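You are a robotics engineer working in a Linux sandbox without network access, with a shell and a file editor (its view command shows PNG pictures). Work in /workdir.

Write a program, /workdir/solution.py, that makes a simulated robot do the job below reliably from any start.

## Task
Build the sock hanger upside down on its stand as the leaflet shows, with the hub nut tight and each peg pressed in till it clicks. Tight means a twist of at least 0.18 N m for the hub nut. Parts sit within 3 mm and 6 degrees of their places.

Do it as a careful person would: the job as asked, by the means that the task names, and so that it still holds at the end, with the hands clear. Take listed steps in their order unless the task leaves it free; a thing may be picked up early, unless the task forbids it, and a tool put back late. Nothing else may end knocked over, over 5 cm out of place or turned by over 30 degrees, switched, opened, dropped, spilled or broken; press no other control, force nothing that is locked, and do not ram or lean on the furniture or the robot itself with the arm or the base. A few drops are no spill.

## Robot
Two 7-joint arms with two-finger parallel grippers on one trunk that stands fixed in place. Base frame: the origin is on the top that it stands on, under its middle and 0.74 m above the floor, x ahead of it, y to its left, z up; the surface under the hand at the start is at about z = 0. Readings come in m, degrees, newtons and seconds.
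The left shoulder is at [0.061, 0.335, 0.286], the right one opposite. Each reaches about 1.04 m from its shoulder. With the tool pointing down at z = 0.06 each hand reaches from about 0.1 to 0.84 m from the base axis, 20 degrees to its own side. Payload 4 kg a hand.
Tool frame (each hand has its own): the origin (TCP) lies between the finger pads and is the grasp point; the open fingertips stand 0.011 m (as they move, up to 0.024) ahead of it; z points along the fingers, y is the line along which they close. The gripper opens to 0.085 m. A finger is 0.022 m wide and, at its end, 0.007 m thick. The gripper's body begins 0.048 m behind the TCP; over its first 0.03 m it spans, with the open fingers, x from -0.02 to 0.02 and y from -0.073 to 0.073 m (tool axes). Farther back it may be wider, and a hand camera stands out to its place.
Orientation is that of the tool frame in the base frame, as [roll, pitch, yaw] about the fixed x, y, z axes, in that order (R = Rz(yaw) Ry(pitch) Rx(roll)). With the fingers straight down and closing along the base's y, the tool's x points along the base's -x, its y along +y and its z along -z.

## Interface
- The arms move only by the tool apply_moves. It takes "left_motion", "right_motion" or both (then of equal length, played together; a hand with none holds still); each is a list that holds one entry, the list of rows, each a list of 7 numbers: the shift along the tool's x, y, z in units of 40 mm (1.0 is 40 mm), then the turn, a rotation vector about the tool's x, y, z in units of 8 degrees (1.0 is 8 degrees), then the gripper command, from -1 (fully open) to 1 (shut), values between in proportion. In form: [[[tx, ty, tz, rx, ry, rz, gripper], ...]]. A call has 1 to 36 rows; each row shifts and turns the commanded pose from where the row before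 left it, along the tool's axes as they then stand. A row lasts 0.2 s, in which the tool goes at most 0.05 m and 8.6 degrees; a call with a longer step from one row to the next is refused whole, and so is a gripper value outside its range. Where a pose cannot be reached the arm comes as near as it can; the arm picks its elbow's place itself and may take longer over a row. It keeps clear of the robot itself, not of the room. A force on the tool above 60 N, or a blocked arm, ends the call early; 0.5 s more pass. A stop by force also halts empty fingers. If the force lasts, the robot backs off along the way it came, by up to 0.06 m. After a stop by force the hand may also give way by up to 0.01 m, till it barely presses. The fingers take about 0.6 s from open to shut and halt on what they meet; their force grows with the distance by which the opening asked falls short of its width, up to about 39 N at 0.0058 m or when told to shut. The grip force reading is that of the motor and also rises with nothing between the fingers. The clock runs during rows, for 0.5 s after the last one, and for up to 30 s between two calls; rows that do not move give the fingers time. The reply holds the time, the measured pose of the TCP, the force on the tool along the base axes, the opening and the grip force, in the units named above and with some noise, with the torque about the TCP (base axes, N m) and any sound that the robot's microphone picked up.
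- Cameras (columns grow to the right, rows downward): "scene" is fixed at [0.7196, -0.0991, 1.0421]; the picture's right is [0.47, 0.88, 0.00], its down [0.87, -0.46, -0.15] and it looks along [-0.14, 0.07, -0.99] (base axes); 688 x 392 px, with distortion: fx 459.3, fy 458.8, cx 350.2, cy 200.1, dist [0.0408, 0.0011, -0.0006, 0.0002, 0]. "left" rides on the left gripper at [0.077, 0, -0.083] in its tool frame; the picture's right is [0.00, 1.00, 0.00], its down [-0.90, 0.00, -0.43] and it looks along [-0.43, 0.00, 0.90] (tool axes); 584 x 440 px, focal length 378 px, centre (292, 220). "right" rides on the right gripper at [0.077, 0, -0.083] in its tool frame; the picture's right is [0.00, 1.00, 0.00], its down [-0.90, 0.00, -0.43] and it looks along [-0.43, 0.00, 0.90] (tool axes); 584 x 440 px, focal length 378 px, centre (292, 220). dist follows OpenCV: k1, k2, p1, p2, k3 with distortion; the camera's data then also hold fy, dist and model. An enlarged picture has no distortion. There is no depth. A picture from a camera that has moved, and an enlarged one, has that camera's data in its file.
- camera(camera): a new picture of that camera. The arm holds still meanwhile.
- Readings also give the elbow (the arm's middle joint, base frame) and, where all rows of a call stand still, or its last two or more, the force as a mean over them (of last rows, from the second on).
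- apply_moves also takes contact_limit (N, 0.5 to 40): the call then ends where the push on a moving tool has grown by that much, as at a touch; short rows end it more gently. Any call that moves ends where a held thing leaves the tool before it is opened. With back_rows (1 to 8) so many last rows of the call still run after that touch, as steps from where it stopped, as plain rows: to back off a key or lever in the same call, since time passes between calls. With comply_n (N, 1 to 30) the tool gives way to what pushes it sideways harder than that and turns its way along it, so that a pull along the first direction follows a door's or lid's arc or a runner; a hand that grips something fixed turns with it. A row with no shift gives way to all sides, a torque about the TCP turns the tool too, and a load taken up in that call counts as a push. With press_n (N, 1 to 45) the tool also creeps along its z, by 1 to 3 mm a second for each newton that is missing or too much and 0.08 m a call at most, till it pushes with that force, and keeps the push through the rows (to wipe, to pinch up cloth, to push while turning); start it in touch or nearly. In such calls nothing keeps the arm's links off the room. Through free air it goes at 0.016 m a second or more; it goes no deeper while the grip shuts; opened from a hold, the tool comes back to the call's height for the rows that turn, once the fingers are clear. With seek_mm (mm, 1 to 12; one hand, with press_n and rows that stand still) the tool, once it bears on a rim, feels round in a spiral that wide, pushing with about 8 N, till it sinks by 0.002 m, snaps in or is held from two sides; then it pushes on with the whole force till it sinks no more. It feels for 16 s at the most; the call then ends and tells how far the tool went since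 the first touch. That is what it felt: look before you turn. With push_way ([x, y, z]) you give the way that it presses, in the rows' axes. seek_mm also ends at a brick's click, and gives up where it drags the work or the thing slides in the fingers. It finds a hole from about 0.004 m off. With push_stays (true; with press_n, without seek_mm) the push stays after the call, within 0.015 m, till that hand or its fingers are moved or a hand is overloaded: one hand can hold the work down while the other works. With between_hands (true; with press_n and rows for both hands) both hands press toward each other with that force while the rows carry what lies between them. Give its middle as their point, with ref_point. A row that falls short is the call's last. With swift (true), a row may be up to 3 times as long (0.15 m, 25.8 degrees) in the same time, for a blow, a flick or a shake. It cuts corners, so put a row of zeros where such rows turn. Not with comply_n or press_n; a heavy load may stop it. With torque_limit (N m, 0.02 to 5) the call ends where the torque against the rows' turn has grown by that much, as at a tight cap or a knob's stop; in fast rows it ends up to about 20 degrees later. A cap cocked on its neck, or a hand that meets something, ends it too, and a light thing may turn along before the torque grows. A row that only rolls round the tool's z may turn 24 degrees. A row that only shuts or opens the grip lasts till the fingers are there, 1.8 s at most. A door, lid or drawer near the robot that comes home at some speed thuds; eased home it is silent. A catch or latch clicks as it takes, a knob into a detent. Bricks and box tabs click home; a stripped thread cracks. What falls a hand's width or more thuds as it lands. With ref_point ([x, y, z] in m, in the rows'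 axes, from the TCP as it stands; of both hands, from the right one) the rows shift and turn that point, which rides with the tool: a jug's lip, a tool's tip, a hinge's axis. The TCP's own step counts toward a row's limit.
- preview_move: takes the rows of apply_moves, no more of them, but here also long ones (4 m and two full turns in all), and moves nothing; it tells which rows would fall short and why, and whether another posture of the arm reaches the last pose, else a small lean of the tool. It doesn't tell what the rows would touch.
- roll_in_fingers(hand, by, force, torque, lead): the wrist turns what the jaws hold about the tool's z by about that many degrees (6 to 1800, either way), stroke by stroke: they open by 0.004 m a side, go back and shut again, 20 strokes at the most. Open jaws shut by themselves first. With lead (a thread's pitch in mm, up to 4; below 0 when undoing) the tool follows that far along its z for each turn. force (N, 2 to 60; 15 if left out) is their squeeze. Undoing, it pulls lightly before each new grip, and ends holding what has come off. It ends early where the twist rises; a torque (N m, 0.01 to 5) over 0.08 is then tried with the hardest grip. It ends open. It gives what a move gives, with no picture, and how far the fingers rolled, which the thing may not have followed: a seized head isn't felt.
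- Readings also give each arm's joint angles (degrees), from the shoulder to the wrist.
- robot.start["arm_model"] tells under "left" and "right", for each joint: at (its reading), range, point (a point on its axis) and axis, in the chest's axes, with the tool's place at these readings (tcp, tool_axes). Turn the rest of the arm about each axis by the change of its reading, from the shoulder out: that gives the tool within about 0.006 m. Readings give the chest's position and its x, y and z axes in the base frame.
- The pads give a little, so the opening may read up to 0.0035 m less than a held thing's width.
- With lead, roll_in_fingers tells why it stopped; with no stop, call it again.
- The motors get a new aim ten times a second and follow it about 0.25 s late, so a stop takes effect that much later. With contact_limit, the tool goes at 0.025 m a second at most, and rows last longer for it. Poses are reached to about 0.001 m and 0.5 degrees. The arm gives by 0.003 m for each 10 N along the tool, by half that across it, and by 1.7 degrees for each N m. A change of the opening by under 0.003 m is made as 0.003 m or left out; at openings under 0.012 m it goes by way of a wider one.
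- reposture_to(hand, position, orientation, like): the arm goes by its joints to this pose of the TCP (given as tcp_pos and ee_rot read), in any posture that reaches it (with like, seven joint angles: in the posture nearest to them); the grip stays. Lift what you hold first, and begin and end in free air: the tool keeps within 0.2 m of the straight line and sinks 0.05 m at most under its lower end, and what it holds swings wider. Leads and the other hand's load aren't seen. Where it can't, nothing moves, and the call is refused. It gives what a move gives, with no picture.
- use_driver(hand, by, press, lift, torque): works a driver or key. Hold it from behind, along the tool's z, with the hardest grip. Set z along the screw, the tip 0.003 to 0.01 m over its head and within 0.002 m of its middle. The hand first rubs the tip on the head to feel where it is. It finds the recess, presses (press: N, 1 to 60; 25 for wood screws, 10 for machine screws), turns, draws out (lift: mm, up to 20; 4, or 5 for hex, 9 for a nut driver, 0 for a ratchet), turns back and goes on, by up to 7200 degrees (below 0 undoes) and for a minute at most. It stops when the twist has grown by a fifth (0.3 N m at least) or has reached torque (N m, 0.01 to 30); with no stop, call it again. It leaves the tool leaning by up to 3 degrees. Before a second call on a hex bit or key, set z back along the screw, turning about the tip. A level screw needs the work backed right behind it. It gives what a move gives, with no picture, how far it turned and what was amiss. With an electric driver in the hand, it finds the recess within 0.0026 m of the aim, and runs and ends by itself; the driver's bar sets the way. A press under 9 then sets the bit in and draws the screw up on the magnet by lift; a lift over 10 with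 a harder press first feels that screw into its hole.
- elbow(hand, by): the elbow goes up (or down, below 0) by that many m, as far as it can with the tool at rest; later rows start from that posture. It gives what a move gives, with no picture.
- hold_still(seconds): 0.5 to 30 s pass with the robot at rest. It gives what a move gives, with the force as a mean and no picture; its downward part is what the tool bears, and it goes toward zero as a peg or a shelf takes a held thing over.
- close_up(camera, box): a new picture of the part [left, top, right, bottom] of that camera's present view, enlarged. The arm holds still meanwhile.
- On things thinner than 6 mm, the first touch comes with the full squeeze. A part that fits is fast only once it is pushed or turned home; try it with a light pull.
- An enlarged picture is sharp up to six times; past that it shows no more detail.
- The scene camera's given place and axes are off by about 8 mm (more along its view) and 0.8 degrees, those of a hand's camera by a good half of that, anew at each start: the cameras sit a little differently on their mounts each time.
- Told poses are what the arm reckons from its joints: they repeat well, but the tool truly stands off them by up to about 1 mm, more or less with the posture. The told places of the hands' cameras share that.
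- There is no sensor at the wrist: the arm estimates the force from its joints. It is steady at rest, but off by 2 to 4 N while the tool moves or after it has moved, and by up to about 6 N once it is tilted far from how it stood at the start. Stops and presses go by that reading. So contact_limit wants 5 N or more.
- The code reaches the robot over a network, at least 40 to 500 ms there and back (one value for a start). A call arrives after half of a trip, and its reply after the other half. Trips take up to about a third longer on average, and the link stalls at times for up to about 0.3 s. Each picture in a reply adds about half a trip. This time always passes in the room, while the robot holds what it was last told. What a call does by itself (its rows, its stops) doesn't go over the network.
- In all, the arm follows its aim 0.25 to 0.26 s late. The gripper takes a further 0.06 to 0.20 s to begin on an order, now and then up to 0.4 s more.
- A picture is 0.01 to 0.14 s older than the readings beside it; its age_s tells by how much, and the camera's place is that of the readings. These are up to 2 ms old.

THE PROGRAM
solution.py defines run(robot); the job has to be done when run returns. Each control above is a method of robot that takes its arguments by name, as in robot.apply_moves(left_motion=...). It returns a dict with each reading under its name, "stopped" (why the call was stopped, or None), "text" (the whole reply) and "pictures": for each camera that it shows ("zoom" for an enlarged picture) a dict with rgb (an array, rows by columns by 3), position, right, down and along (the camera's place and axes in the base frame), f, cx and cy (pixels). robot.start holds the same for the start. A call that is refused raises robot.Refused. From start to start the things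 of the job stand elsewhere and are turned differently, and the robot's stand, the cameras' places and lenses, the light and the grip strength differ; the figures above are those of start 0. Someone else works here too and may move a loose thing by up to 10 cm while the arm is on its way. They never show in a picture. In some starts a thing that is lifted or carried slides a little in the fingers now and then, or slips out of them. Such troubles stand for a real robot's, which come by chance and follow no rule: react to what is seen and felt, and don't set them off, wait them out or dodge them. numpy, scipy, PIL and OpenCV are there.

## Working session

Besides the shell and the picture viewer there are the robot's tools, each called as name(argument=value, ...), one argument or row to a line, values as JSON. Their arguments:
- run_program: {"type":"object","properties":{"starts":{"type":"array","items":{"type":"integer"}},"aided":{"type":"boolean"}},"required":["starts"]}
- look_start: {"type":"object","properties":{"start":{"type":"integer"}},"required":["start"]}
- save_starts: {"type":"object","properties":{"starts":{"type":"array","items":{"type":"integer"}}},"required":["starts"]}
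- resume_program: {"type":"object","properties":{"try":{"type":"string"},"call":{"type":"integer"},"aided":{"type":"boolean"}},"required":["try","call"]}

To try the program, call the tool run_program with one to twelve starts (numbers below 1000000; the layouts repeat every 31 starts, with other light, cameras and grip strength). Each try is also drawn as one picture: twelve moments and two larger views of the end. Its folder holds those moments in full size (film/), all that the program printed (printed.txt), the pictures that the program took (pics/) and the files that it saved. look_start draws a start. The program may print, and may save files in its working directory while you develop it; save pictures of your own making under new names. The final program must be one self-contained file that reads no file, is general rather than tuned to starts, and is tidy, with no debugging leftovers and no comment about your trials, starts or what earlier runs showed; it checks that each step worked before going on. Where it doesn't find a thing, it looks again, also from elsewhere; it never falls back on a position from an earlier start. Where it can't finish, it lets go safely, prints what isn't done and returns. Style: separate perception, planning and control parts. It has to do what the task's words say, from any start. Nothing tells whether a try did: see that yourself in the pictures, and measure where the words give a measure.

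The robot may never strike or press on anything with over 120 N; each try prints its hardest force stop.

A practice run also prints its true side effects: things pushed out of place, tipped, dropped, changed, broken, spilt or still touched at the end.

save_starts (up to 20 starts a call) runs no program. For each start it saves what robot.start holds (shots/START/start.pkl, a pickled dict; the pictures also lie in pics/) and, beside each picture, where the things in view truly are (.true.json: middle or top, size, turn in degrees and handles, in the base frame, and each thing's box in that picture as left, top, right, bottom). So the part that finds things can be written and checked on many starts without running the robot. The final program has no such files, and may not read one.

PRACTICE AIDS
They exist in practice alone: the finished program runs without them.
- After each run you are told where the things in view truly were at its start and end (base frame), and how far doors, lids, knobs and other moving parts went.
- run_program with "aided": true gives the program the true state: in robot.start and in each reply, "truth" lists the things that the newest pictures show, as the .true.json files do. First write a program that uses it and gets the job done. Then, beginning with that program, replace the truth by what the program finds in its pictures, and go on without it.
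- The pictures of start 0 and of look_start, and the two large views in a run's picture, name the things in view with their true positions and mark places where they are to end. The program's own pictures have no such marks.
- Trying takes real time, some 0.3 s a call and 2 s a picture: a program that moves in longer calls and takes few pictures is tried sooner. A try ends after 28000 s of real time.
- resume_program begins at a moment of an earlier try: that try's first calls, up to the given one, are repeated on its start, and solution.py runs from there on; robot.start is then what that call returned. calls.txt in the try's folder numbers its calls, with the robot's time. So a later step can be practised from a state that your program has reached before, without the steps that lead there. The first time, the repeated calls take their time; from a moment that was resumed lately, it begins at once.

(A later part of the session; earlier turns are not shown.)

```bash
cd /workdir; cat src/d_planning.py
```

```text
# =============================================================================
# Planning
# =============================================================================

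STANDOFF = 28 * MM
RELEASE, RECEIVE = 14 * MM, 18 * MM
HIGH = 0.36


@dataclass
class Bench:
    """What is known of the table: where things stand, what lies loose and what is fitted."""

    board: np.ndarray
    leaflet: np.ndarray
    hub: np.ndarray
    loose: list = field(default_factory=list)
    fitted: dict = field(default_factory=dict)

    def ground(self):
        return GROUND.at(self.board)

    def screens(self):
        """What stands up from the table and may hide a part."""
        return [STAND.at(self.board), EASEL.at(self.leaflet)]

    def close_screens(self):
        """What may hide some of a part's edges, true to shape."""
        return [WALLS_ONLY.at(self.board), HUB.solid.at(self.hub)] + self.fitted_solids()

    def fixed(self):
        return Solid.union([self.ground(), TRUNK] + self.screens() + self.fitted_solids())

    def supports(self):
        """What a loose part may rest on, true to shape."""
        return Solid.union([self.ground(), BOARD.solid.at(self.board), HUB_BED.at(self.hub), EASEL.at(self.leaflet)]
                           + self.fitted_solids())

    def obstacles(self, but=None):
        return Solid.union([self.fixed()] + [part.solid() for part in self.loose if part is not but])

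    def seat(self, kind, index):
        if kind in PEG_HOLES:
            return peg_seat(self.fitted[ARM, index].pose, kind)
        return seat_on(self.hub, kind, index)

    def hanger_yaw(self):
        """How far the hub is turned from its stand, counterclockwise."""
        return wrap(yaw_of(self.hub[:3, 0]) - yaw_of((self.board @ HUB_ON_BOARD)[:3, 0]), 90)

    def hub_slack(self):
        """How far the hub can still turn the way that the nut is tightened."""
        return self.hanger_yaw() + HUB_PLAY

    def lacking(self, kind):
        return kind.count - sum(part.kind is kind for part in self.fitted.values())

    def fitted_solids(self, but=()):
        return [part.solid() for part in self.fitted.values() if part.kind not in but and part not in but]

    def take_as_fitted(self, part):
        """Enters an arm that lies flat on a pin, or the nut that sits on the stud. Returns whether it does."""
        if part.kind is NUT:
            seat = self.seat(NUT, 0)
            if spacing_on_plan(part.pose, seat) < 6 * MM and angle_between(part.pose[:3, 2], UP) < 8:
                self.fitted[NUT, 0] = part
                return True
        elif part.kind is ARM and angle_between(part.pose[:3, 2], UP) < 3:
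            pin = shift(x=PIN_HOLE * MM)
            for index in range(ARM.count):
                seat = self.seat(ARM, index)
                if distance(part.pose @ pin, seat @ pin) < 4.5 * MM and angle(part.pose, seat) < 15:
                    place = flat_pose([*part.pose[:2, 3], seat[2, 3]], yaw_of(part.pose[:3, 0]))
                    self.fitted[ARM, index] = Part(ARM, place)
                    return True
        return False

    def suspect(self, kind, place):
        """Notes that a part may have come to lie below a place, on the hanger or on the board."""
        level = ON_HANGER if spacing_on_plan(place, self.hub) < 0.14 else ON_BOARD
        self.loose.append(Part(kind, flat_pose([*place[:2, 3], level], yaw_of(place[:3, 0])) @ kind.lies[0], 0.72))

    def move_board(self, change):
        self.board = change @ self.board
        for part in self.loose:
            part.pose = change @ part.pose

    def move_hanger(self, change):
        self.hub = change @ self.hub
        for part in self.fitted.values():
            part.pose = change @ part.pose

    def move_arms(self, places):
        """Takes the fastened arms, by their numbers, to the given places; the rest of the hanger follows."""
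        changes = [inverse(self.hub) @ place @ inverse(self.fitted[ARM, index].pose) @ self.hub
                   for index, place in places.items()]
        self.move_hanger(self.hub @ twist(np.mean([untwist(change) for change in changes], axis=0)) @ inverse(self.hub))
        for index, place in places.items():
            change = place @ inverse(self.fitted[ARM, index].pose)
            for kind in (ARM, *PEG_HOLES):
                if (kind, index) in self.fitted:
                    self.fitted[kind, index].pose = change @ self.fitted[kind, index].pose

    def note(self, view, found):
        """Takes the parts found in a view in place of those that it should have shown."""
        screens = self.screens() + self.fitted_solids()

        def in_full_view(part):
            points = apply(part.level_frame(), np.outer((-0.4, 0, 0.4), (part.kind.footprint[0], 0, 0)))
            return view.shows(points, screens).all() and angle_between(view.eye - points[1], UP) < 45

        kept = [part for part in self.loose if not in_full_view(part)]
        new = [part for part in found if in_full_view(part) or not any(
            old.kind is part.kind and spacing_on_plan(old.pose, part.pose) < 40 * MM for old in kept)]
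        self.loose = [part for part in kept + new if self.lacking(part.kind)]


class Reach:
    """Where one arm can bring its tool with the elbow up, and how its last joint then stands."""

    def __init__(self, start, side):
        model, chest = start["arm_model"][side], pose(start["chest position"], np.transpose(start["chest axes"]))
        self.zeros, self.points = np.array(model["at"]), apply(chest, model["point"])
        self.axes = unit(model["axis"]) @ chest[:3, :3].T
        self.tool_zero = chest @ pose(model["tcp"], np.transpose(model["tool_axes"]))
        self.shoulder = self.points[1]
        links = np.diff([*self.points[[1, 3, 5]], self.tool_zero[:3, 3]], axis=0)
        self.upper, self.fore, self.hand = np.linalg.norm(links, axis=1)
        wrist_axis, roll_axis = self.axes[5:] @ self.tool_zero[:3, :3]
        self.roll_sense = np.sign(roll_axis[2])
        self.roll_zero = self.zeros[6] + self.roll_sense * yaw_of(wrist_axis)

    def tool_at(self, joints):
        """The tool's pose at the given joint angles."""
        moved = SAME
        for point, axis, by in zip(self.points, self.axes, joints - self.zeros):
            moved = moved @ twist([*point, *axis * by]) @ pose(-point)
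        return moved @ self.tool_zero

    def joints_at(self, tool):
        """Places of the elbow and the wrist."""
        wrist = tool[:3, 3] - self.hand * tool[:3, 2]
        span, way = np.linalg.norm(wrist - self.shoulder), unit(wrist - self.shoulder)
        along = (span ** 2 + self.upper ** 2 - self.fore ** 2) / (2 * span)
        rise = np.sqrt(max(self.upper ** 2 - along ** 2, 0.0))
        return self.shoulder + along * way + rise * unit(UP - way * way[2]), wrist

    def strain(self, tool):
        """0 for an easy pose, up to 1 at the limit of the arm or where the wrist would flip over."""
        elbow, wrist = self.joints_at(tool)
        span = np.linalg.norm(wrist - self.shoulder) / (self.upper + self.fore)
        bend = angle_between(wrist - elbow, tool[:3, 2])
        wring = angle_between(np.cross(elbow - self.shoulder, wrist - elbow), np.cross(wrist - elbow, tool[:3, 2]))
        return float(ramp(np.array([span, span, bend, bend, wring]),
                          np.array([0.86, 0.48, 95, 35, 95]), np.array([0.98, 0.37, 115, 12, 125])).max())

    def roll(self, tool):
        elbow, wrist = self.joints_at(tool)
        return wrap(self.roll_zero - self.roll_sense * yaw_of(np.cross(wrist - elbow, tool[:3, 2]) @ tool[:3, :3]))

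    def effort(self, tool, roll_now):
        """A cost for going to a pose: its strain, the way to roll and a last joint near its limit."""
        strain, roll = self.strain(tool), self.roll(tool)
        return np.inf if strain >= 1 else 2 * strain + abs(roll - roll_now) / 180 + 1.5 * ramp(abs(roll), 140, 175)

    def extra_roll(self, start, goal, roll_now):
        """A whole turn, if the last joint cannot take the short way round from start to goal; else 0."""
        rolls = [self.roll(tool) for tool in [start] + glide(start, goal)]
        roll = roll_now + wrap(np.diff(rolls)).sum()
        return -360 * self.roll_sense * round((roll - rolls[-1]) / 360) * (abs(roll) > 168)


def glide(start, goal, extra_roll=0.0, step=48 * MM, most_turn=8.4):
    """Poses, one for each row, on the straight way from start to goal."""
    swing = unit(np.cross(start[:3, 2], goal[:3, 2])) * angle_between(start[:3, 2], goal[:3, 2])
    roll = yaw_of(goal[:3, 0] @ (twist([0, 0, 0, *swing]) @ start)[:3, :3]) + extra_roll
    count = int(np.ceil(max(distance(start, goal) / step, np.hypot(np.linalg.norm(swing), roll) / most_turn, 1)))
    return [pose(start[:3, 3] + share * (goal - start)[:3, 3],
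                 (twist([0, 0, 0, *swing * share]) @ start @ turn("z", roll * share))[:3, :3])
            for share in np.arange(1, count + 1) / count]


def at_height(tool, height):
    return shift(z=max(height - tool[2, 3], 0.0)) @ tool


def plan_route(start, goal, body, obstacles, reach, roll_now):
    """Poses from start to goal that keep the body (given in the tool's frame) off the obstacles.

    The way is straight if it can be; else it backs out, crosses at some height and comes in again.
    """
    def clearance(tool):
        return obstacles.near(tool[:3, 3], 0.4).gap(body.at(tool))

    at_start, at_goal = clearance(start), clearance(goal)

    def shortfall(tool):
        wanted = min(18 * MM, at_start + 0.15 * distance(tool, start), at_goal + 0.15 * distance(tool, goal))
        return max(wanted - 1.5 * MM - clearance(tool), 5 * MM * (reach.strain(tool) >= 1), 0.0)

    options, extra_roll = [], reach.extra_roll(start, goal, roll_now)
    for out, back, height in itertools.product((0, 0.05, 0.11), (0, 0.05, 0.11), (-1, 0, 0.16, 0.2, 0.25, 0.31, HIGH)):
        first, last = start @ shift(z=-out), goal @ shift(z=-back)
        height = height if height < 0 else max(height, first[2, 3], last[2, 3])
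        corners = [start, first, at_height(first, height), at_height(last, height), last, goal]
        options.append([leg for leg in zip(corners, corners[1:], (0, 0, extra_roll, 0, 0))
                        if leg[2] or not np.allclose(leg[0], leg[1], atol=1e-5)])
    best, least = [], np.inf
    for legs in sorted(options, key=lambda legs: sum(distance(a, b) + 0.03 for a, b, _ in legs)):
        worst = 0.0
        for tool in (tool for leg in legs for tool in glide(*leg, step=24 * MM)):
            worst = max(worst, shortfall(tool))
            if worst >= least:
                break
        if worst < least:
            best, least = legs, worst
        if least == 0:
            break
    return [tool for leg in best for tool in glide(*leg) + [leg[1]]] or [goal]


def plan_look(spot, yaws, reach, roll_now, bench, rise=0.12):
    """A tool pose from which the hand camera sees a spot, or None. The first yaws are preferred."""
    obstacles = bench.obstacles()
    screens = Solid.union(bench.screens() + bench.fitted_solids())
    around = spot + np.array([(0, 0, 0)] + [0.025 * heading(yaw) for yaw in range(0, 360, 60)])
    toward_shoulder = unit((reach.shoulder - spot) * [1, 1, 0])
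    options = []
    for (rank, yaw), higher, lean in itertools.product(enumerate(yaws), (0, 0.04, 0.08, 0.13), (0, 20)):
        way = unit(-UP - np.tan(np.radians(lean)) * toward_shoulder)
        tool = frame(spot - way * (rise + higher), way, heading(yaw))
        hidden = screens.hides(around, (tool @ CAMERA_ON_TOOL)[:3, 3]).mean()
        options.append((reach.effort(tool, roll_now) + 0.7 * (rank // 2) + 15 * higher + lean / 15 + 4 * hidden, tool))
    return next((tool for cost, tool in sorted(options, key=lambda option: option[0])
                 if cost < np.inf and obstacles.gap(gripper(FULL_OPENING).at(tool)) > 15 * MM), None)


# ----- Grasps -----

@dataclass
class Grasp:
    tool: np.ndarray
    opening: float
    load: Load
    difficulty: float


def grip_sites(part):
    """Where the jaws may be laid on a part: a frame (z into it, y across it), the width, a cost."""
    place = part.pose
    if part.kind is NUT:
        site, width = (tool_down((0, 0, 9 * MM), 0), NUT.width) if place[2, 2] > 0 else (shift(z=2 * MM), 58 * MM)
        return [(place @ site @ turn("z", yaw), width, 0.0) for yaw in range(0, 180, 30)]
    length, usual_top, other_top = (0, 2, 1) if part.kind is ARM else (2, 0, 1)
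    top = usual_top if abs(place[2, usual_top]) > abs(place[2, other_top]) else other_top
    middle = frame(place[:3, 3], -np.sign(place[2, top]) * place[:3, top], place[:3, length])
    if part.kind is ARM:
        width = ARM.width if top == usual_top else 12 * MM
        return [(middle @ shift(x=x * MM, z=-1 * MM), width, abs(x) / 30)
                for x in (0, 12, -12, 26, -26, 40, -40, 54, -54)]
    width = part.kind.width if top == usual_top else PEG_WEDGE
    across = [(middle @ shift(x=x * MM), width, abs(x - 7) / 15) for x in (7, 3, 10, -4, -12, -20, -28)]
    lengthwise = [(middle @ turn("z", 90) @ shift(x=x * MM), 2 * PEG_HALF_LENGTH, 5 + abs(x) / 6)
                  for x in (0, 4, -4, 7, -7)]
    by_the_collar = (middle @ shift(x=27 * MM), 16.5 * MM, 3.0)
    return across + lengthwise + [by_the_collar]


def is_ready(load):
    """Whether a part is held so that it can be fitted."""
    most_shift, most_tilt = load.kind.leeway
    offsets = [load.in_hand @ grip for grip in load.kind.grips]
    return any(np.hypot(*offset[:2, 3]) <= most_shift and abs(offset[2, 3]) <= most_shift + 3 * MM
               and angle_between(offset[:3, 2], UP) <= most_tilt and abs(offset[1, 2]) < 0.12 and offset[0, 0] > 0.8
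               for offset in offsets)


def taking_poses(load):
    """Poses, in the holding tool's frame, from which the other hand can take the load ready to be fitted."""
    holder = Solid.union([gripper(load.width), gripper(load.width + RELEASE)])
    taker = Solid.union([gripper(load.kind.width), gripper(load.kind.width + RECEIVE)])
    options = []
    for tool in (load.in_hand @ grip for grip in load.kind.grips):
        if (angle_between(tool[:3, 2], UP) > 50 and all(angle(tool, option) > 1 for option in options)
                and holder.gap(taker.at(tool)) > 0.5 * MM):
            options.append(tool)
    return options


def detour_cost(load):
    """What a hold costs in further handling."""
    if is_ready(load):
        return 0.0
    if taking_poses(load):
        return 0.0 if load.kind in PEG_HOLES else 6.0
    return 9.0


def shallowness(width, depth, lean):
    """A cost for fingertips that pass a part's middle by only depth (mm). A peg's sloping faces need a deep hold."""
    if width == PEG_WEDGE:
        return 0.3 * (4.5 - depth + width / MM / 2 * np.sin(np.radians(abs(lean)))) ** 2
    return (4.5 - depth) ** 2 / 12


def grasp_stances(part, reach, roll_now, failed):
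    """Ways to set the fingertips on a part as (cost, tool, part in the tool's frame, width, lean), the best first.

    The tool may pitch about its closing line, and lean across a narrow part. A peg then rolls
    into line with the pads; an arm does not.
    """
    stances = []
    for (site, width, cost), flip, pitch, lean in itertools.product(
            grip_sites(part), (0, 180), (0, 14, -14, 28, -28), (0, 10, -10, 19, -19)):
        if lean and width > ARM.width:
            continue
        tilted = turn("y", pitch) @ shift(z=-fingertip(width))
        stance, as_held = (site @ turn("z", flip) @ turn("x", by) @ tilted for by in (lean, lean * (part.kind is ARM)))
        cost += abs(pitch) / 14 + abs(lean) / 6 + angle_between(stance[:3, 2], -UP) / 30
        cost += 3 * sum(distance(stance, tool) < 9 * MM and angle(stance, tool) < 8 for tool in failed)
        stances.append((cost + reach.effort(stance, roll_now), stance, inverse(as_held) @ part.pose, width, lean))
    return sorted(stances, key=lambda option: option[0])


def plan_grasp(part, obstacles, reach, roll_now, most_cost, failed=(), for_fitting=True):
    """The best grasp of a loose part that leaves the fingers some room, or None."""
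    obstacles = obstacles.near(part.pose[:3, 3], 0.25)
    with_part = Solid.union([obstacles, part.solid()])
    best = None
    for cost, stance, in_hand, width, lean in grasp_stances(part, reach, roll_now, failed):
        if cost >= most_cost:
            break
        if obstacles.gap(gripper(width + 4 * MM).at(shift(z=4 * MM) @ stance @ shift(z=-1.5 * MM))) < 1.2 * MM:
            continue
        detour = detour_cost(Load(part.kind, shift(z=-4 * MM) @ in_hand, width)) if for_fitting else 0.0
        for depth, slack in itertools.product((4.5, 2.5, 0.5, -1.5), (14, 9, 6, 4)):
            total = cost + detour + shallowness(width, depth, lean)
            if total + (5 - min(slack / 2, 5)) ** 2 / 2 >= most_cost:
                continue
            tool, opening = stance @ shift(z=depth * MM), width + slack * MM
            jaws = gripper(opening)
            room = min(with_part.gap(jaws.at(shift(z=4 * MM) @ tool)) / MM, 5.0)
            total += (5 - room) ** 2 / 2
            if (room >= 1.2 and total < most_cost and obstacles.gap(gripper(width).at(tool)) > 0.5 * MM
                    and all(with_part.gap(jaws.at(tool @ shift(z=-back * MM))) > 0.5 * MM for back in (0, 15, 35, 60))):
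                load = Load(part.kind, shift(z=-depth * MM) @ in_hand, width)
                best, most_cost = Grasp(tool, opening, load, total - detour), total
    return best


def beyond_board(point, board):
    """How far a point lies outside the board's outline; below 0 inside."""
    return float((np.abs(apply(inverse(board), point))[:2] - SLAB.max(axis=0)[:2]).max())


def clearing_pulls(part, bench):
    """Level shifts that the fixed things allow a part, those that leave it freest first."""
    middle, solid = part.pose[:3, 3], part.solid()
    fixed, obstacles = bench.fixed().near(middle, 0.25), bench.obstacles(but=part).near(middle, 0.25)
    sides = obstacles.some(obstacles.corners[..., 2].max(axis=1) > solid.corners[..., 2].min() + 5 * MM)
    snug = min(fixed.gap(solid.at(shift(z=3 * MM))), 0.0) - 0.5 * MM
    pulls = []
    for yaw, length in itertools.product(range(0, 360, 15), (14, 30, 50, 75, 100)):
        pull = bench.board[:3, :3] @ heading(yaw) * length * MM
        outside = beyond_board(middle + pull, bench.board)
        if (outside < max(22 * MM, beyond_board(middle, bench.board)) and all(
                fixed.gap(solid.at(pose(pull * share + 3 * MM * UP))) > snug for share in (0.15, 0.3, 0.5, 0.75, 1))):
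            freedom = min(sides.gap(solid.at(pose(pull))), 50 * MM) / MM
            pulls.append((length / 8 - freedom + 25 * ramp(outside, -25 * MM, 10 * MM), pull))
    return [pull for _, pull in sorted(pulls, key=lambda option: option[0])]


def finger_rests(part, board, reach, roll_now):
    """Yields tool poses in which the shut fingers rest on top of a part, the easiest first."""
    level, solid, fingers = part.level_frame(), part.solid(), gripper(0).some(slice(2))
    options = []
    for side, lean, roll in itertools.product(range(0, 360, 45), (0, 15, 30, 45), range(0, 360, 45)):
        tool = flat_pose(level[:3, 3] + 30 * MM * UP, yaw_of(board[:3, 0]) + side) @ turn("y", lean)
        tool = tool @ tool_down((0, 0, fingertip(0)), roll)
        cost = reach.effort(tool, roll_now) + lean / 10
        if cost < np.inf and (lean or not side):
            lowest_edge = -np.sign(tool[2, :2].round(3)) * (11 * MM, 7 * MM)
            options += [(cost + 6 * abs(along) + 2 * (1 - share),
                         pose(level[:3, 0] * along * part.kind.footprint[0]) @ tool @ shift(*-share * lowest_edge))
                        for along in (0, 0.17, -0.17, 0.33, -0.33) for share in ((1, 0, -0.6) if lean else (1,))]
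    for _, tool in sorted(options, key=lambda option: option[0]):
        for _ in range(4):
            tool = shift(z=-solid.gap(fingers.at(tool))) @ tool
        if solid.gap(fingers.at(shift(z=-3 * MM) @ tool)) < -2 * MM:
            yield tool


def plan_drag(part, bench, reach, roll_now):
    """Where to set the shut fingers on a hemmed-in part, and the shift that draws it clear; or None."""
    fixed = bench.fixed().near(part.pose[:3, 3], 0.35)

    def is_clear(*tools):
        return all(fixed.gap(gripper(0).at(tool)) > 2.5 * MM for tool in tools)

    tools = list(itertools.islice((tool for tool in finger_rests(part, bench.board, reach, roll_now)
                                   if is_clear(tool, shift(z=5 * MM) @ tool, tool @ shift(z=-STANDOFF))), 40))
    return next(((tool, pull) for pull in clearing_pulls(part, bench)[:24] for tool in tools
                 if is_clear(*(pose(pull * share) @ tool for share in (1, 0.6, 0.3, 0.1)))), None)


def plan_put_aside(load, here, bench, reach, roll_now, next_reaches):
    """A tool pose that lays the load on a free spot of the board, where one of next_reaches gets it; or None."""
    obstacles = Solid.union([bench.obstacles(), HANGER.at(bench.board @ HUB_ON_BOARD)])
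    sides = obstacles.some(obstacles.corners[..., 2].max(axis=1) > bench.board[2, 3] + BOARD_TOP + 4 * MM)
    hold = min((turn("x", over) @ lie @ inverse(load.in_hand) for over in (0, 180) for lie in load.kind.lies),
               key=lambda tool: round(tool[2, 2], 3))
    if angle_between(hold[:3, 2], -UP) > 45:
        # A part that is held end on is set down aslant, so that it comes to lie flat.
        holds = [tool_down((0, 0, 0), 0) @ turn("y", by) @ shift(*-load.in_hand[:3, 3]) for by in (-45, 45)]
        hold = min(holds, key=lambda tool: np.ptp(load.kind.solid.at(tool @ load.in_hand).corners[..., 2])
                   - 0.005 * tool[2, 0])
    solid = load.kind.solid.at(hold @ load.in_hand)
    rise = BOARD_TOP - solid.corners[..., 2].min()
    grid = itertools.product(np.arange(-0.3, 0.31, 0.02), np.arange(-0.12, 0.121, 0.02), [rise])
    spots = apply(bench.board, list(grid))
    options = []
    for spot in spots[sides.ranges(spots).min(axis=0) > 18 * MM]:
        next_strain = min(other.strain(tool_down(spot, 0)) for other in next_reaches)
        spot_cost = (2 * next_strain + 20 * (next_strain > 0.9) + 20 * spacing_on_plan(pose(spot), here)
                     + 4 * ramp(beyond_board(spot, bench.board), -75 * MM, -25 * MM) ** 2)
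        for place in (flat_pose(spot, yaw) for yaw in range(0, 360, 45)):
            effort = reach.effort(place @ hold, roll_now)
            if effort < np.inf:
                crowding = ramp(sides.near(spot, 0.12).gap(solid.at(place)), 50 * MM, 0)
                options.append((spot_cost + effort + 8 * crowding, place @ hold))
    jaws = gripper(min(load.width + RELEASE, FULL_OPENING))
    return next((tool for _, tool in sorted(options, key=lambda option: option[0])
                 if all(sides.gap(jaws.at(tool @ shift(z=-back))) > 6 * MM for back in (0, 0.03, 0.06))), None)


def plan_handover(load, giver, taker, giver_roll, taker_roll, here, bench):
    """The giver's tool pose and the taker's relative to it, low over the board; or None.

    The two tools form a V, each on the side of its own shoulder.
    """
    obstacles = bench.obstacles()
    giving = Solid.union([gripper(load.width + RELEASE), load.kind.solid.at(load.in_hand)])
    taking = gripper(load.kind.width + RECEIVE)
    options = []
    for other in taking_poses(load):
        vee = frame(load.in_hand[:3, 3], unit(UP + other[:3, 2] + [1e-3, 0, 0]), UP - other[:3, 2])
        for along, height, swing in itertools.product(
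                (-0.22, -0.11, 0, 0.11, 0.22), (0.1, 0.15, 0.2, 0.25), (0, 25, -25)):
            place = tool_down(apply(bench.board, (along, 0, height)), yaw_of(taker.shoulder - giver.shoulder) + swing)
            tool = place @ inverse(vee)
            cost = giver.effort(tool, giver_roll) + taker.effort(tool @ other, taker_roll)
            options.append((cost + 8 * height + 4 * spacing_on_plan(place, here) + abs(swing) / 40, tool, other))
    return next(((tool, other) for cost, tool, other in sorted(options, key=lambda option: option[0])
                 if cost < np.inf and all(obstacles.gap(body.at(place @ shift(z=-back))) > 20 * MM for back in (0, 0.07)
                                          for body, place in ((giving, tool), (taking, tool @ other)))), None)
```

```bash
cd /workdir; cat src/e_control.py
```

```text
# =============================================================================
# Control
# =============================================================================

class Mishap(Exception):
    """A step went wrong in a way that another attempt may mend."""


class Lost(Mishap):
    """The hanger may no longer be where it was thought to be."""


class UpsideDown(Exception):
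    """A peg sinks home without a click: its arm, whose faces look alike, lies the wrong way up."""

    def __init__(self, index):
        super().__init__(f"arm {index + 1} lies upside down")
        self.index = index


class Unfinished(Exception):
    """The job cannot be finished."""


class Link:
    """The robot's controls and its newest readings."""

    def __init__(self, robot):
        self.robot, self.readings, self.sounds = robot, dict(robot.start), ""

    def call(self, control, **arguments):
        try:
            reply = getattr(self.robot, control)(**arguments)
        except self.robot.Refused as refusal:
            raise Mishap(f"{control} was refused: {refusal}") from refusal
        self.readings.update(reply)
        self.sounds += str(reply.get("heard") or "")
        return reply

    def heard_click(self):
        """Whether something has clicked home since this was last asked."""
        sounds, self.sounds = self.sounds, ""
        return "snap" in sounds or "click" in sounds


class Hand:
    """One arm with its gripper and camera.

    aim: the pose that it was last told to take.
    correction: how the camera sits on its mount.
    offset: what must be added to the places that this arm reckons, to agree with the other arm.
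    """

    ROW_SHIFT, ROW_TURN, MOST_ROWS = 40 * MM, 8.0, 36
    GIVE = 0.55 * MM  # for each newton
    REST_POSTURE = (0, 12, 0, 82, 0, 86, 0)

    def __init__(self, link, side):
        self.link, self.side = link, side
        self.reach = Reach(link.robot.start, side)
        self.lens = View(link.robot.start["pictures"][side])
        self.correction, self.offset = SAME, np.zeros(3)
        self.aim, self.opening, self.load = self.tool, self.gap, None

    def reading(self, name):
        return self.link.readings[f"{self.side}_{name}"]

    @property
    def tool(self):
        axes = Rotation.from_euler("xyz", self.reading("ee_rot"), degrees=True).as_matrix()
        return pose(self.reading("tcp_pos") + self.offset, axes)

    @property
    def gap(self):
        return min(self.reading("finger_gap"), FULL_OPENING)

    @property
    def joints(self):
        return self.reading("joint angles")

    @property
    def roll(self):
        return self.joints[6]

    def easiest(self, tools):
        """Of several tool poses, the one that this arm takes most easily."""
        return min(tools, key=lambda tool: self.reach.effort(tool, self.roll))

    def held(self):
        return Part(self.load.kind, self.tool @ self.load.in_hand)

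    def body(self):
        """The gripper and its load, in the tool's frame."""
        if self.load:
            return Solid.union([gripper(self.load.width), self.load.kind.solid.at(self.load.in_hand)])
        return Solid.union([gripper(self.gap), gripper(self.opening)])

    # ----- Pictures -----

    def view_of(self, picture):
        return View({**picture, "position": picture["position"] + self.offset}, self.correction, self.gap)

    def view(self):
        return self.view_of(self.link.call("camera", camera=self.side)["pictures"][self.side])

    def zoom(self, points, margin=12 * MM):
        """An enlarged picture that holds the points."""
        local = apply(inverse(self.tool @ CAMERA_ON_TOOL @ self.correction), np.reshape(points, (-1, 3)))
        pixels, size = self.lens.pixels(local), np.array(self.lens.tones.shape[1::-1])
        spans = np.ptp(pixels, axis=0) + 2 * margin * self.lens.focal / max(local[:, 2].min(), 0.05)
        half = size / 2 * np.clip((spans / size).max(), 1 / 5, 1)
        middle = np.clip((pixels.min(axis=0) + pixels.max(axis=0)) / 2, half, size - half)
        frame_box = [int(value) for value in (*(middle - half), *(middle + half))]
        return self.view_of(self.link.call("close_up", camera=self.side, box=frame_box)["pictures"]["zoom"])

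    # ----- Motion -----

    def play(self, poses, **options):
        """Runs the tool through the poses, one row each. Returns why it stopped early, or None."""
        scale = [self.ROW_SHIFT] * 3 + [self.ROW_TURN] * 3
        rows = [[*(untwist(inverse(before) @ after) / scale).tolist(), float(1 - 2 * self.opening / FULL_OPENING)]
                for before, after in zip([self.aim] + poses, poses)]
        for first in range(0, len(rows), self.MOST_ROWS):
            last = min(first + self.MOST_ROWS, len(rows))
            stopped = self.link.call("apply_moves", **{f"{self.side}_motion": [rows[first:last]]}, **options)["stopped"]
            self.aim = self.tool if stopped else poses[last - 1]
            if self.load and self.gap < 3 * MM:
                raise Mishap(f"the {self.load.kind.name} slipped out of the {self.side} hand")
            if stopped:
                return stopped
        return None

    def is_at(self, goal, most_shift=2.5 * MM, most_turn=1.5):
        return distance(self.tool, goal) < most_shift and angle(self.tool, goal) < most_turn

    def slide(self, goal, exact=False):
        """A short straight move through free air. A hand that meets something goes back."""
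        start = self.aim
        for _ in range(3 if exact else 2):
            self.play(glide(self.aim, goal) + [goal])
            if self.is_at(goal, 0.6 * MM, 0.8) if exact else self.is_at(goal):
                return
            if not self.is_at(goal, 1.5 * MM) and np.linalg.norm(self.reading("ft_force")) > 10:
                self.play(glide(self.aim, start) + [start])
                raise Lost(f"the {self.side} hand was held up")
            self.aim = self.tool
        if not self.is_at(goal, 5 * MM, 3):
            raise Mishap(f"the {self.side} hand cannot get to its place")

    def travel(self, goal, obstacles, opening=None):
        """A move on a planned route. An arm with a flipped shoulder or wrist, or one that falls short, unwinds."""
        if opening is not None:
            if abs(opening - self.gap) > 3 * MM and obstacles.gap(gripper(opening).at(self.aim)) < 4 * MM:
                self.slide(self.aim @ shift(z=-50 * MM))
            self.opening = opening
        for attempt in range(4):
            if attempt == 2 or self.joints[1] < -10 or self.joints[5] < 0:
                self.unwind(obstacles)
            self.play(plan_route(self.aim, goal, self.body(), obstacles, self.reach, self.roll))
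            if self.is_at(goal):
                return
            self.aim = self.tool
        raise Mishap(f"the {self.side} hand cannot get to its place")

    def unwind(self, obstacles):
        """Rises, eases the wrist's joints toward their usual angles, then takes the usual posture."""
        reach = self.reach
        off_the_stop = -60 * np.sign(self.roll) * reach.roll_sense * (abs(self.roll) > 150)
        top = at_height(self.aim, HIGH) @ turn("z", off_the_stop)
        self.play(plan_route(self.aim, top, self.body(), obstacles, reach, 0.0))
        for _ in range(16):
            way = np.subtract(self.REST_POSTURE, self.joints) * (0, 0, 0, 0, 1, 1, 1)
            if np.abs(way).max() < 45:
                break
            self.aim = self.tool
            step = inverse(reach.tool_at(self.joints)) @ reach.tool_at(self.joints + way.clip(-25, 25))
            self.play(glide(self.aim, pose(top[:3, 3], (self.aim @ step)[:3, :3])))
        rest = reach.tool_at(self.REST_POSTURE)
        with suppress(Mishap):
            self.link.call("reposture_to", hand=self.side, position=rest[:3, 3].tolist(), like=list(self.REST_POSTURE),
                           orientation=Rotation.from_matrix(rest[:3, :3]).as_euler("xyz", degrees=True).tolist())
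        self.aim = self.tool

    def feel(self, goal, near_enough=2 * MM):
        """Goes toward goal until it touches something. Returns how far it stayed short."""
        way = unit(goal[:3, 3] - self.aim[:3, 3])
        for limit in (6, 7):
            stopped = self.play(glide(self.aim, goal) + [goal], contact_limit=limit)
            short = float((goal - self.tool)[:3, 3] @ way)
            if not stopped or short < near_enough:
                break
        return short

    def press(self, force, way):
        """Pushes along a direction, then eases off. Returns whether something was heard to click home."""
        unloaded = np.array(self.reading("ft_force"))
        self.play([self.aim] * 8, press_n=force, push_way=(way @ self.aim[:3, :3]).tolist())
        for _ in range(3):
            push = float((unloaded - self.reading("ft_force")) @ way)
            if push < 3:
                break
            self.aim = self.tool
            self.play(glide(self.aim, pose(-way * push * self.GIVE) @ self.aim))
        self.aim = self.tool
        return self.link.heard_click()

    def wipe(self, pull, force):
        """Bears down on what it touches and draws it along."""
        rows = [self.aim] * 7 + glide(self.aim, pose(pull) @ self.aim, step=5 * MM)
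        self.play(rows, press_n=force, push_way=(-UP @ self.aim[:3, :3]).tolist())
        self.aim = self.tool

    def turn_against(self, degrees, torque):
        """Turns about the tool's axis until the twist has grown by torque. Returns whether it did."""
        return bool(self.play(glide(self.aim, self.aim @ turn("z", degrees), most_turn=2), torque_limit=torque))

    # ----- Fingers -----

    def screw(self, degrees, torque):
        """Rolls the nut along its thread, stroke by stroke. Returns why it stopped early, or an empty text."""
        reply = self.link.call("roll_in_fingers", hand=self.side, by=degrees, torque=torque,
                               lead=float(np.copysign(THREAD_PITCH_MM, degrees)))
        self.aim, self.opening = self.tool, self.gap
        return reply["stopped"] or ""

    def set_opening(self, opening):
        self.opening = float(np.clip(opening, 0, FULL_OPENING))
        self.play([self.aim])

    def shut_on(self, width):
        """Shuts the jaws. Returns whether something of about that width is between them."""
        self.set_opening(0)
        return abs(self.gap - width) < 4.5 * MM + 0.1 * width

    def release(self):
        self.load = None
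        self.set_opening(self.gap + RELEASE)
```

```bash
cd /workdir; sed -n 1,470p src/f_job.py
```

```text
# =============================================================================
# The job
# =============================================================================

PARKING = (0.45, 0.42, 0.33)
UNSEEN = Solid([box(-2000, 2000, -2000, 2000, -50, 275)])
NUT_TORQUE = 0.4
PEG_FORCES = (36, 44)
ARM_PROBES_MM = ((0, 0), (0, 1), (0, -1), (1.2, 0), (-1.2, 0))
PEG_PROBES_MM = ((0.5, 0), (1.2, -1.5), (1.2, 1.5), (2.3, 0), (-1.6, 0), (-0.8, -1.6), (-0.8, 1.6), (-3.2, 0))
HOVER = {ARM: 30 * MM, NUT: 85 * MM, YELLOW_PEG: 32 * MM, RED_PEG: 32 * MM}
# Where to look for a part: places on the board, and the yaws that the tool may have there.
BAYS = [(*50 * MM * heading(yaw)[:2], [yaw]) for yaw in range(0, 360, 90)]
OPEN_GROUND = [(x, y, range(0, 360, 45)) for x in (0, -0.24, -0.4, 0.24, 0.4) for y in (-0.13, 0.13)]
SURE = 0.5
"""The least share of its edges that a part must show to count as found."""


class Job:
    def __init__(self, robot):
        self.link = Link(robot)
        self.hands = [Hand(self.link, side) for side in ("left", "right")]
        self.bench, self.boards = None, {}
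        self.failed_grasps, self.setbacks = [], deque(maxlen=7)
        self.next_hands = self.hands
        self.first_arms, self.doubts, self.silent_pushes = [], [0.0] * ARM.count, [0] * ARM.count
        self.nut_tight, self.unclicked, self.pegs_upright = False, set(), False

    def build(self):
        self.persist(self.find_the_bench)
        for hand in self.hands:
            self.persist(self.calibrate, hand, attempts=3)
        self.persist(self.clear_the_stand, attempts=14)
        for _ in range(5):
            try:
                return self.assemble()
            except UpsideDown as finding:
                print(f"Undoing the nut: {finding}.")
                self.undo_the_nut()
                self.persist(self.turn_arm_over, finding.index)
        raise Unfinished("the pegs do not click into one of the arms")

    def assemble(self):
        """The steps of the leaflet. The arms that may have tumbled over get their pegs first."""
        self.persist(self.turn_hub_to_its_stop)
        for _ in range(5):
            self.fit_all(ARM, range(ARM.count))
            if self.persist(self.check_the_arms):
                break
        if self.bench.lacking(ARM):
            raise Unfinished("the arms do not stay on their pins")
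        self.fit_all(NUT, [0])
        self.persist(self.tighten_nut)
        self.persist(self.straighten)
        self.persist(self.clear_the_stand, attempts=14)
        for _ in range(3):
            for kind in PEG_HOLES:
                self.fit_all(kind, sorted(range(kind.count), key=lambda index: -self.doubts[index]))
            self.pegs_upright = self.persist(self.check_the_pegs, attempts=3)
            if self.pegs_upright:
                break

    def undo_the_nut(self):
        for _ in range(3):
            self.persist(self.take_nut_off)
            self.persist(self.clear_the_stand, attempts=14)
            if (NUT, 0) not in self.bench.fitted:
                return
        raise Unfinished("the nut does not come off")

    def persist(self, step, *arguments, attempts=8):
        """Runs a step, and after a mishap runs it again with empty hands."""
        last = None
        for _ in range(attempts):
            try:
                self.empty_hands()
                if isinstance(last, Lost):
                    self.take_stock()
                return step(*arguments)
            except Mishap as mishap:
                last = mishap
                print(f"Trying again: {mishap}.")
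        raise Unfinished(str(last))

    def left_to_do(self):
        counts = {kind: self.bench.lacking(kind) if self.bench else kind.count for kind in KINDS}
        return ([f"fit {count} x {kind.name}" for kind, count in counts.items() if count]
                + ["tighten the hub nut"] * (not self.nut_tight)
                + [f"press {kind.name} {index + 1} in till it clicks" for kind, index in self.unclicked]
                + ["see that all pegs stand upright"] * (not self.pegs_upright))

    # ----- The two hands -----

    def partner(self, hand):
        return self.hands[hand is self.hands[0]]

    def obstacles(self):
        return self.bench.obstacles() if self.bench else UNSEEN

    def parking_pose(self, hand):
        place = np.multiply(PARKING, (1, np.sign(hand.reach.shoulder[1]), 1))
        return hand.easiest(tool_down(place, yaw) for yaw in range(0, 360, 10))

    def park(self, hand):
        goal = self.parking_pose(hand)
        if distance(hand.aim, goal) > 0.01:
            other = self.partner(hand)
            hand.travel(goal, Solid.union([self.obstacles(), other.body().at(other.tool)]))

    def hand_for(self, spot):
        """The hand that works most easily over a spot, with the other one out of its way."""
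        hand = min(self.hands, key=lambda hand: np.linalg.norm(hand.reach.shoulder - spot)
                   + 0.3 * np.linalg.norm(hand.aim[:3, 3] - spot))
        self.park(self.partner(hand))
        return hand

    def empty_hands(self):
        for hand in self.hands:
            if hand.load and hand.gap < 3 * MM:
                self.bench.suspect(hand.load.kind, hand.held().pose)
                hand.release()
        for hand in self.hands:
            if hand.load:
                self.park(self.partner(hand))
                self.put_aside(hand)

    def set_down(self, hand):
        """Lowers a load that is over the board onto whatever is below it and lets go of it there."""
        if hand.load and beyond_board(hand.aim[:3, 3], self.bench.board) < 0:
            hand.feel(shift(z=-hand.aim[2, 3]) @ hand.aim)
            hand.release()
            hand.slide(hand.aim @ shift(z=-STANDOFF))

    def let_go(self):
        """Lays down whatever is held and takes both hands away."""
        self.next_hands = self.hands
        steps = [(self.empty_hands,)] * 2 + list(itertools.product((self.set_down, self.park), self.hands))
        for step, *arguments in steps:
            try:
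                step(*arguments)
            except Mishap as mishap:
                print(f"While letting go: {mishap}.")

    # ----- Finding things -----

    def scene_view(self):
        for hand in self.hands:
            self.park(hand)
        return View(self.link.call("camera", camera="scene")["pictures"]["scene"])

    def find_the_bench(self):
        view = self.scene_view()
        board, score = find_board(view)
        for hand in self.hands:
            if score < SURE:
                hand.travel(tool_down((0.5, 0.4 * hand.reach.shoulder[1], 0.45), 180), UNSEEN)
                view = hand.view()
                board, score = find_board(view)
        if score < SURE:
            raise Mishap("the work board was not found")
        leaflet, _ = find_leaflet(view, board)
        level = flat_pose([*board[:2, 3], 0], yaw_of(board[:3, 0]))
        self.bench = Bench(level, level @ inverse(board) @ leaflet, level @ HUB_ON_BOARD)
        self.note_scene(view, board)
        self.first_arms = [part.pose for part in self.bench.loose
                           if part.kind is ARM and beyond_board(part.pose[:3, 3], level) < 0]

    def note_scene(self, view, board_as_seen):
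        view.pose = self.bench.board @ inverse(board_as_seen) @ view.pose
        self.note(view)

    def note(self, view):
        bench = self.bench
        hidden_by = [EASEL.at(bench.leaflet), HUB.solid.at(bench.hub)]
        bench.note(view, find_parts(view, bench.board, hidden_by, bench.fitted.values()))

    def views_of_the_stand(self, hand, rise, aside):
        """Three views from above, a quarter turn apart, and one aslant."""
        bench = self.bench
        over = bench.hub[:3, 3] + rise * UP
        middle = min(range(0, 360, 10), key=lambda yaw: abs(hand.reach.roll(tool_down(over, yaw)))) + aside
        tools = sorted((tool_down(over, middle + side) for side in (-90, 0, 90)),
                       key=lambda tool: abs(hand.reach.roll(tool) - 90 * np.sign(hand.roll)))
        way = unit(-UP + 0.5 * unit((over - hand.reach.shoulder) * [1, 1, 0]))
        views = []
        for tool in tools + [frame(bench.hub[:3, 3] - (rise + 0.01) * way, way, tools[-1][:3, 0])]:
            hand.travel(tool, bench.obstacles(), FULL_OPENING)
            views.append(hand.view())
        return views

    def calibrate(self, hand):
        """Learns where the stand is and how the hand's camera sits on its mount."""
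        bench = self.bench
        self.park(self.partner(hand))
        for rise, aside in ((0.125, 0), (0.17, 35), (0.1, -35)):
            correction, board, hub, score = calibrate(self.views_of_the_stand(hand, rise, aside), bench.board)
            if score > SURE:
                break
        else:
            raise Mishap(f"the {hand.side} camera did not find the stand")
        if self.boards:
            hand.offset = (bench.board - board)[:3, 3]
            hand.aim, board, hub = (pose(hand.offset) @ place for place in (hand.aim, board, hub))
        change = board @ inverse(bench.board)
        bench.move_board(change)
        bench.leaflet, bench.hub = change @ bench.leaflet, hub
        hand.correction, self.boards[hand] = correction, board

    def take_stock(self):
        """Finds the board and the hanger again, in case they have been pushed. Returns the view of them."""
        bench = self.bench
        hand, view = self.view_of_hanger(0.2)
        rough = search_pose(view, BOARD, self.boards[hand], 30 * MM, 2 * MM, (0, -2, 2), bench.fitted_solids())
        board, score = fit_pose([view], BOARD, rough, (2, 2, 0.5, 0, 0, 1), NEAR, bench.fitted_solids())
        if score > SURE:
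            change = board @ inverse(self.boards[hand])
            bench.move_board(change)
            self.boards = {who: change @ place for who, place in self.boards.items()}
        quarters = wrap(yaw_of(bench.hub[:3, 0]) - yaw_of((bench.board @ HUB_ON_BOARD)[:3, 0])) - bench.hanger_yaw()
        shape, but = (CROSS, [ARM]) if (NUT, 0) in bench.fitted else (HUB, [])
        hub = search_pose(view, shape, bench.board @ HUB_ON_BOARD @ turn("z", quarters), 4 * MM, 1 * MM,
                          range(-6, 7), bench.fitted_solids(but))
        bench.move_hanger(hub @ inverse(bench.hub))
        return view

    def look_at(self, hand, spot, yaws=range(0, 360, 45), rise=0.12):
        bench = self.bench
        tool = plan_look(spot, yaws, hand.reach, hand.roll, bench, rise)
        if tool is None:
            raise Mishap(f"the {hand.side} hand finds no place to look from")
        hand.travel(tool, bench.obstacles(), FULL_OPENING)
        view = hand.view()
        board, score = fit_pose([view], BOARD, self.boards[hand], (1, 1, 0.5, 0, 0, 0.2), FINE, bench.fitted_solids())
        bench.board = board if score > SURE else self.boards[hand]
        self.note(view)
        return view

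    def look_over(self, x, y, yaws, rise):
        """Looks at a place on the board, if the hand nearest to it can."""
        bench = self.bench
        spot, yaws = apply(bench.board, (x, y, BOARD_TOP)), np.add(yaws, yaw_of(bench.board[:3, 0]))
        hand = self.hand_for(spot)
        if plan_look(spot, yaws, hand.reach, hand.roll, bench, rise) is not None:
            self.look_at(hand, spot, yaws, rise)

    def search(self, kind):
        """Looks for a missing part with the scene camera, then close by with the hands' cameras."""
        bench = self.bench
        for rise in (0.16, 0.22, 0.12):
            from_above, view = self.take_stock(), self.scene_view()
            self.note_scene(view, fit_pose([view], BOARD, bench.board, (15, 15, 12, 0.7, 0.7, 1), FAR)[0])
            self.settle_on_top([from_above], kind)
            for lookout in BAYS + OPEN_GROUND:
                if self.candidates(kind):
                    return
                self.look_over(*lookout, rise)
            self.setbacks.clear()
        if not self.candidates(kind):
            raise Unfinished(f"no loose {kind.name} was found")

    def setbacks_at(self, part, hand=None):
        return sum(kind is part.kind and spacing_on_plan(place, part.pose) < 25 * MM and hand in (None, who)
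                   for kind, place, who in self.setbacks)

    def candidates(self, kind):
        """The loose parts of a kind, without those that have been gone for too often in vain."""
        return [part for part in self.bench.loose if part.kind is kind and self.bench.lacking(kind)
                and self.setbacks_at(part) < (6 if part.score > 0.7 else 2)]

    def choose(self, parts, wanted_hands):
        """The easiest of the parts to go for, and the hand to do it. One on top of the hanger comes first."""
        def cost(hand, part):
            spot = part.pose[:3, 3]
            way = unit(-UP + 0.4 * unit((spot - hand.reach.shoulder) * [1, 1, 0]))
            upright, leaning = (hand.reach.strain(frame(spot, z, (1, 0, 0))) for z in (-UP, way))
            return (3 * upright + 30 * (min(upright, leaning) > 0.95) + 4 * (hand not in wanted_hands) - 10 * part.score
                    + 2 * self.setbacks_at(part, hand) + 2 * np.linalg.norm(hand.reach.shoulder - spot)
                    - 25 * part.lies_high())

        hand, part = min(itertools.product(self.hands, parts), key=lambda pair: cost(*pair))
        self.park(self.partner(hand))
        return hand, part

    def home_in(self, hand, part):
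        """Looks at a part from close by, following it if it has moved. Returns the view and the place looked at."""
        bench, kind = self.bench, part.kind
        for _ in range(3):
            level = part.level_frame()
            along_first = yaw_of(level[:3, 0]) + np.array([0, 180, 90, 270, 45, 225, 135, 315])
            view = self.look_at(hand, level[:3, 3], range(0, 360, 45) if kind is NUT else along_first)
            near = sorted((other for other in bench.loose if other.kind is kind and other is not part),
                          key=lambda other: spacing_on_plan(other.pose, level))
            if not near or not 45 * MM < spacing_on_plan(near[0].pose, level) < 0.14 or part in bench.loose:
                break
            part = near[0]
        return view, level

    def inspect(self, hand, part):
        """Locates a part exactly, and with it what lies round it. It may also lie on top of the hanger."""
        bench, kind = self.bench, part.kind
        self.setbacks.append((kind, part.pose, hand))
        view, level = self.home_in(hand, part)
        views = [view, hand.zoom(apply(level, box(-50, 50, -50, 50, 0, 0)), kind.footprint[0] / 5)]
        close = [other for other in bench.loose
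                 if spacing_on_plan(other.pose, level) < (other.kind.footprint[0] + kind.footprint[0]) / 2 + 20 * MM]
        bench.loose = [other for other in bench.loose if other not in close]
        found = self.settle_on_top(views, kind) if part.lies_high() else []
        below = [other for other in close if not other.lies_high() and not (found and other.kind is kind)]
        found += [other for other in self.settle(views, below) if other.kind is kind]
        if not found and kind is NUT:
            # White on a pale table is easily overlooked, but its outline cannot be mistaken.
            found = self.settle(views, [Part(NUT, level @ NUT.lies[0])])
        if not found and not part.lies_high() and spacing_on_plan(level, bench.hub) < 0.18:
            found = self.settle_on_top(views, kind)
        found = [other for other in found if other in bench.loose]
        if not found:
            raise Mishap(f"no loose {kind.name} lies where one was expected")
        return min(found, key=lambda other: spacing_on_plan(other.pose, level))

    def settle(self, views, rough_parts):
        """Locates rough parts exactly and enters those that prove real, as loose or as fitted. Returns them."""
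        bench, found = self.bench, []
        supports, screens = bench.supports(), bench.close_screens()
        located = [locate(views, rough, supports, screens) for rough in rough_parts]
        for part in sorted(located, key=lambda part: -part.score):
            if (part.score > SURE and is_at_rest(part, supports)
                    and all(other.solid().gap(part.solid()) > -5 * MM for other in found)):
                found.append(part)
        bench.loose += [part for part in found if not bench.take_as_fitted(part)]
        return found

    def settle_on_top(self, views, kind):
        """Locates and enters the parts of a kind that lie on top of the hanger. Returns them."""
        bench = self.bench
        rough = find_parts(views[0], bench.board, [], bench.fitted.values(), ON_HANGER)
        return self.settle(views, [part for part in rough
                                   if part.kind is kind and spacing_on_plan(part.pose, bench.hub) < 0.14])

    # ----- Handling -----

    def pick(self, hand, part, for_fitting):
        """Grasps a located part and lifts it. One that is hemmed in is drawn clear instead."""
        bench = self.bench
        obstacles = bench.obstacles(but=part)
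        grasp = plan_grasp(part, obstacles, hand.reach, hand.roll, 19, self.failed_grasps, for_fitting)
        if grasp is None or (grasp.difficulty > 10 and self.setbacks_at(part) < 3):
            drag = plan_drag(part, bench, hand.reach, hand.roll)
            if drag:
                self.drag(hand, *drag)
                raise Mishap(f"the {part.kind.name} had to be drawn clear first")
        if grasp is None:
            raise Mishap(f"the {hand.side} hand finds no grasp on the {part.kind.name}")
        tool = self.approach(hand, part, grasp.tool, grasp.opening)
        self.failed_grasps.append(tool)
        short = hand.feel(tool)
        if short > 3.5 * MM or not hand.shut_on(grasp.load.width):
            hand.set_opening(grasp.opening)
            hand.slide(tool @ shift(z=-STANDOFF))
            raise Mishap(f"the fingers missed the {part.kind.name}")
        self.failed_grasps.pop()
        bench.loose.remove(part)
        hand.load = Load(part.kind, shift(z=short) @ grasp.load.in_hand, grasp.load.width)
        hand.slide(hand.aim @ shift(z=-STANDOFF))

    def approach(self, hand, part, tool, opening):
        """Stops short of a tool pose on a part and looks once more, if it shows. Returns that pose, corrected."""
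        shape, screens = part.kind.shape, self.bench.close_screens()
        hand.travel(tool @ shift(z=-STANDOFF), self.obstacles(), opening)
        view = hand.zoom(part.solid().corners)
        if edge_count(view, shape, part.pose, screens) > 0.3 * edge_count(view, shape, part.pose) + 40:
            spread = (2, 2, 0.3, 0, 0, 2 * (part.kind is not NUT))
            seen, score = fit_pose([view], shape, part.pose, spread, FINE, screens, SAME)
            if score < 0.42 or distance(seen, part.pose) > 4 * MM:
                self.failed_grasps.append(tool)
                raise Mishap(f"the {part.kind.name} has moved")
            tool, part.pose = seen @ inverse(part.pose) @ tool, seen
        hand.slide(tool @ shift(z=-0.6 * STANDOFF), exact=True)
        return tool

    def drag(self, hand, tool, pull):
        hand.travel(tool @ shift(z=-STANDOFF), self.obstacles(), 0.0)
        hand.slide(shift(z=5 * MM) @ tool, exact=True)
        if 1.5 * MM < hand.feel(shift(z=-9 * MM) @ tool, 12 * MM) < 13 * MM:
            hand.wipe(pull, 9)
        hand.slide(hand.aim @ shift(z=-STANDOFF))

    def put_aside(self, hand):
        """Lays the load on a free spot, from where it can be grasped anew."""
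        bench = self.bench
        next_reaches = [other.reach for other in self.next_hands]
        tool = plan_put_aside(hand.load, hand.aim, bench, hand.reach, hand.roll, next_reaches)
        if tool is None:
            raise Mishap(f"there is no room to lay down the {hand.load.kind.name}")
        hand.travel(shift(z=STANDOFF) @ tool, bench.obstacles())
        hand.feel(shift(z=-12 * MM) @ tool, 16 * MM)
        bench.loose.append(hand.held())
        hand.release()
        hand.slide(hand.aim @ shift(z=-STANDOFF))

    def check_load(self, hand, view):
        """Follows the load in the jaws. Where their opening says that a peg has rolled, the picture decides."""
        held = hand.load
        load, score = fit_load(view, hand.tool, held)
        if held.kind in PEG_HOLES and (hand.gap > FLANK_GAP) != (held.width > FLANK_GAP):
            width = PEG_WEDGE if hand.gap > FLANK_GAP else held.kind.width
            rolled, its_score = fit_load(view, hand.tool, Load(held.kind, held.in_hand @ turn("z", 90), width))
            if its_score > score - 0.04:
                load, score = rolled, its_score
        if score < 0.45:
            raise Mishap(f"the {load.kind.name} does not sit in the {hand.side} hand as it should")
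        hand.load = load

    def hold_out(self, giver, taker):
        """Brings the load between the hands and looks at it. Returns the tool pose that takes it."""
        for _ in range(2):
            plan = plan_handover(giver.load, giver.reach, taker.reach, giver.roll, taker.roll, giver.aim, self.bench)
            if plan is None:
                break
            tool, planned = plan
            giver.travel(tool, self.obstacles())
            self.check_load(giver, giver.zoom(giver.held().solid().corners))
            options = [option for option in taking_poses(giver.load) if angle(option, planned) < 35]
            if options:
                return giver.tool @ options[0]
        raise Mishap(f"the {giver.load.kind.name} needs another grip")

    def hand_over(self, giver, taker):
        kind, grip = giver.load.kind, self.hold_out(giver, taker)
        obstacles = Solid.union([self.obstacles(), giver.body().at(giver.tool)])
        taker.travel(grip @ shift(z=-40 * MM), obstacles, kind.width + RECEIVE)
        in_hand, short = inverse(grip) @ giver.held().pose, taker.feel(grip)
        if short > 4 * MM or not taker.shut_on(kind.width):
            taker.set_opening(kind.width + RECEIVE)
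            taker.slide(grip @ shift(z=-60 * MM))
            raise Mishap(f"the {taker.side} hand missed the {kind.name}")
        taker.load = Load(kind, shift(z=short) @ in_hand, kind.width)
        giver.release()
        giver.slide(giver.aim @ shift(z=-60 * MM))
        self.park(giver)

    def fetch(self, kind, index):
        """Returns a hand that holds a part of that kind, ready for its seat."""
        seat = self.bench.seat(kind, index)
        strains = {hand: hand.reach.strain(shift(z=HOVER[kind]) @ seat @ kind.grips[0]) for hand in self.hands}
        fitters = [hand for hand in self.hands if strains[hand] <= max(0.8, min(strains.values()))]
        self.next_hands = [self.partner(hand) for hand in fitters] if kind in PEG_HOLES else fitters
        if not self.candidates(kind):
            self.search(kind)
        hand, part = self.choose(self.candidates(kind), self.next_hands)
        part = self.inspect(hand, part)
        if kind is ARM:
            stray = min((spacing_on_plan(part.pose, place) for place in self.first_arms), default=0.0)
            self.doubts[index] = max(self.doubts[index], stray * (stray > 25 * MM))
        self.pick(hand, part, for_fitting=hand in self.next_hands)
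        if is_ready(hand.load) and hand in fitters:
            return hand
        if self.partner(hand) not in fitters:
            raise Mishap(f"the {kind.name} needs another grip")
        self.hand_over(hand, self.partner(hand))
        return self.partner(hand)

    def is_hemmed_in(self, part, most_cost):
        """Whether a part lies in the finished hanger's place, or would be hard to grasp beside it."""
        obstacles = Solid.union([self.bench.fixed(), HANGER.at(self.bench.board @ HUB_ON_BOARD)])
        return part.lies_high() or not any(plan_grasp(part, obstacles, hand.reach, 0.0, most_cost)
                                           for hand in self.hands)

    def may_be_hemmed_in(self, part):
```

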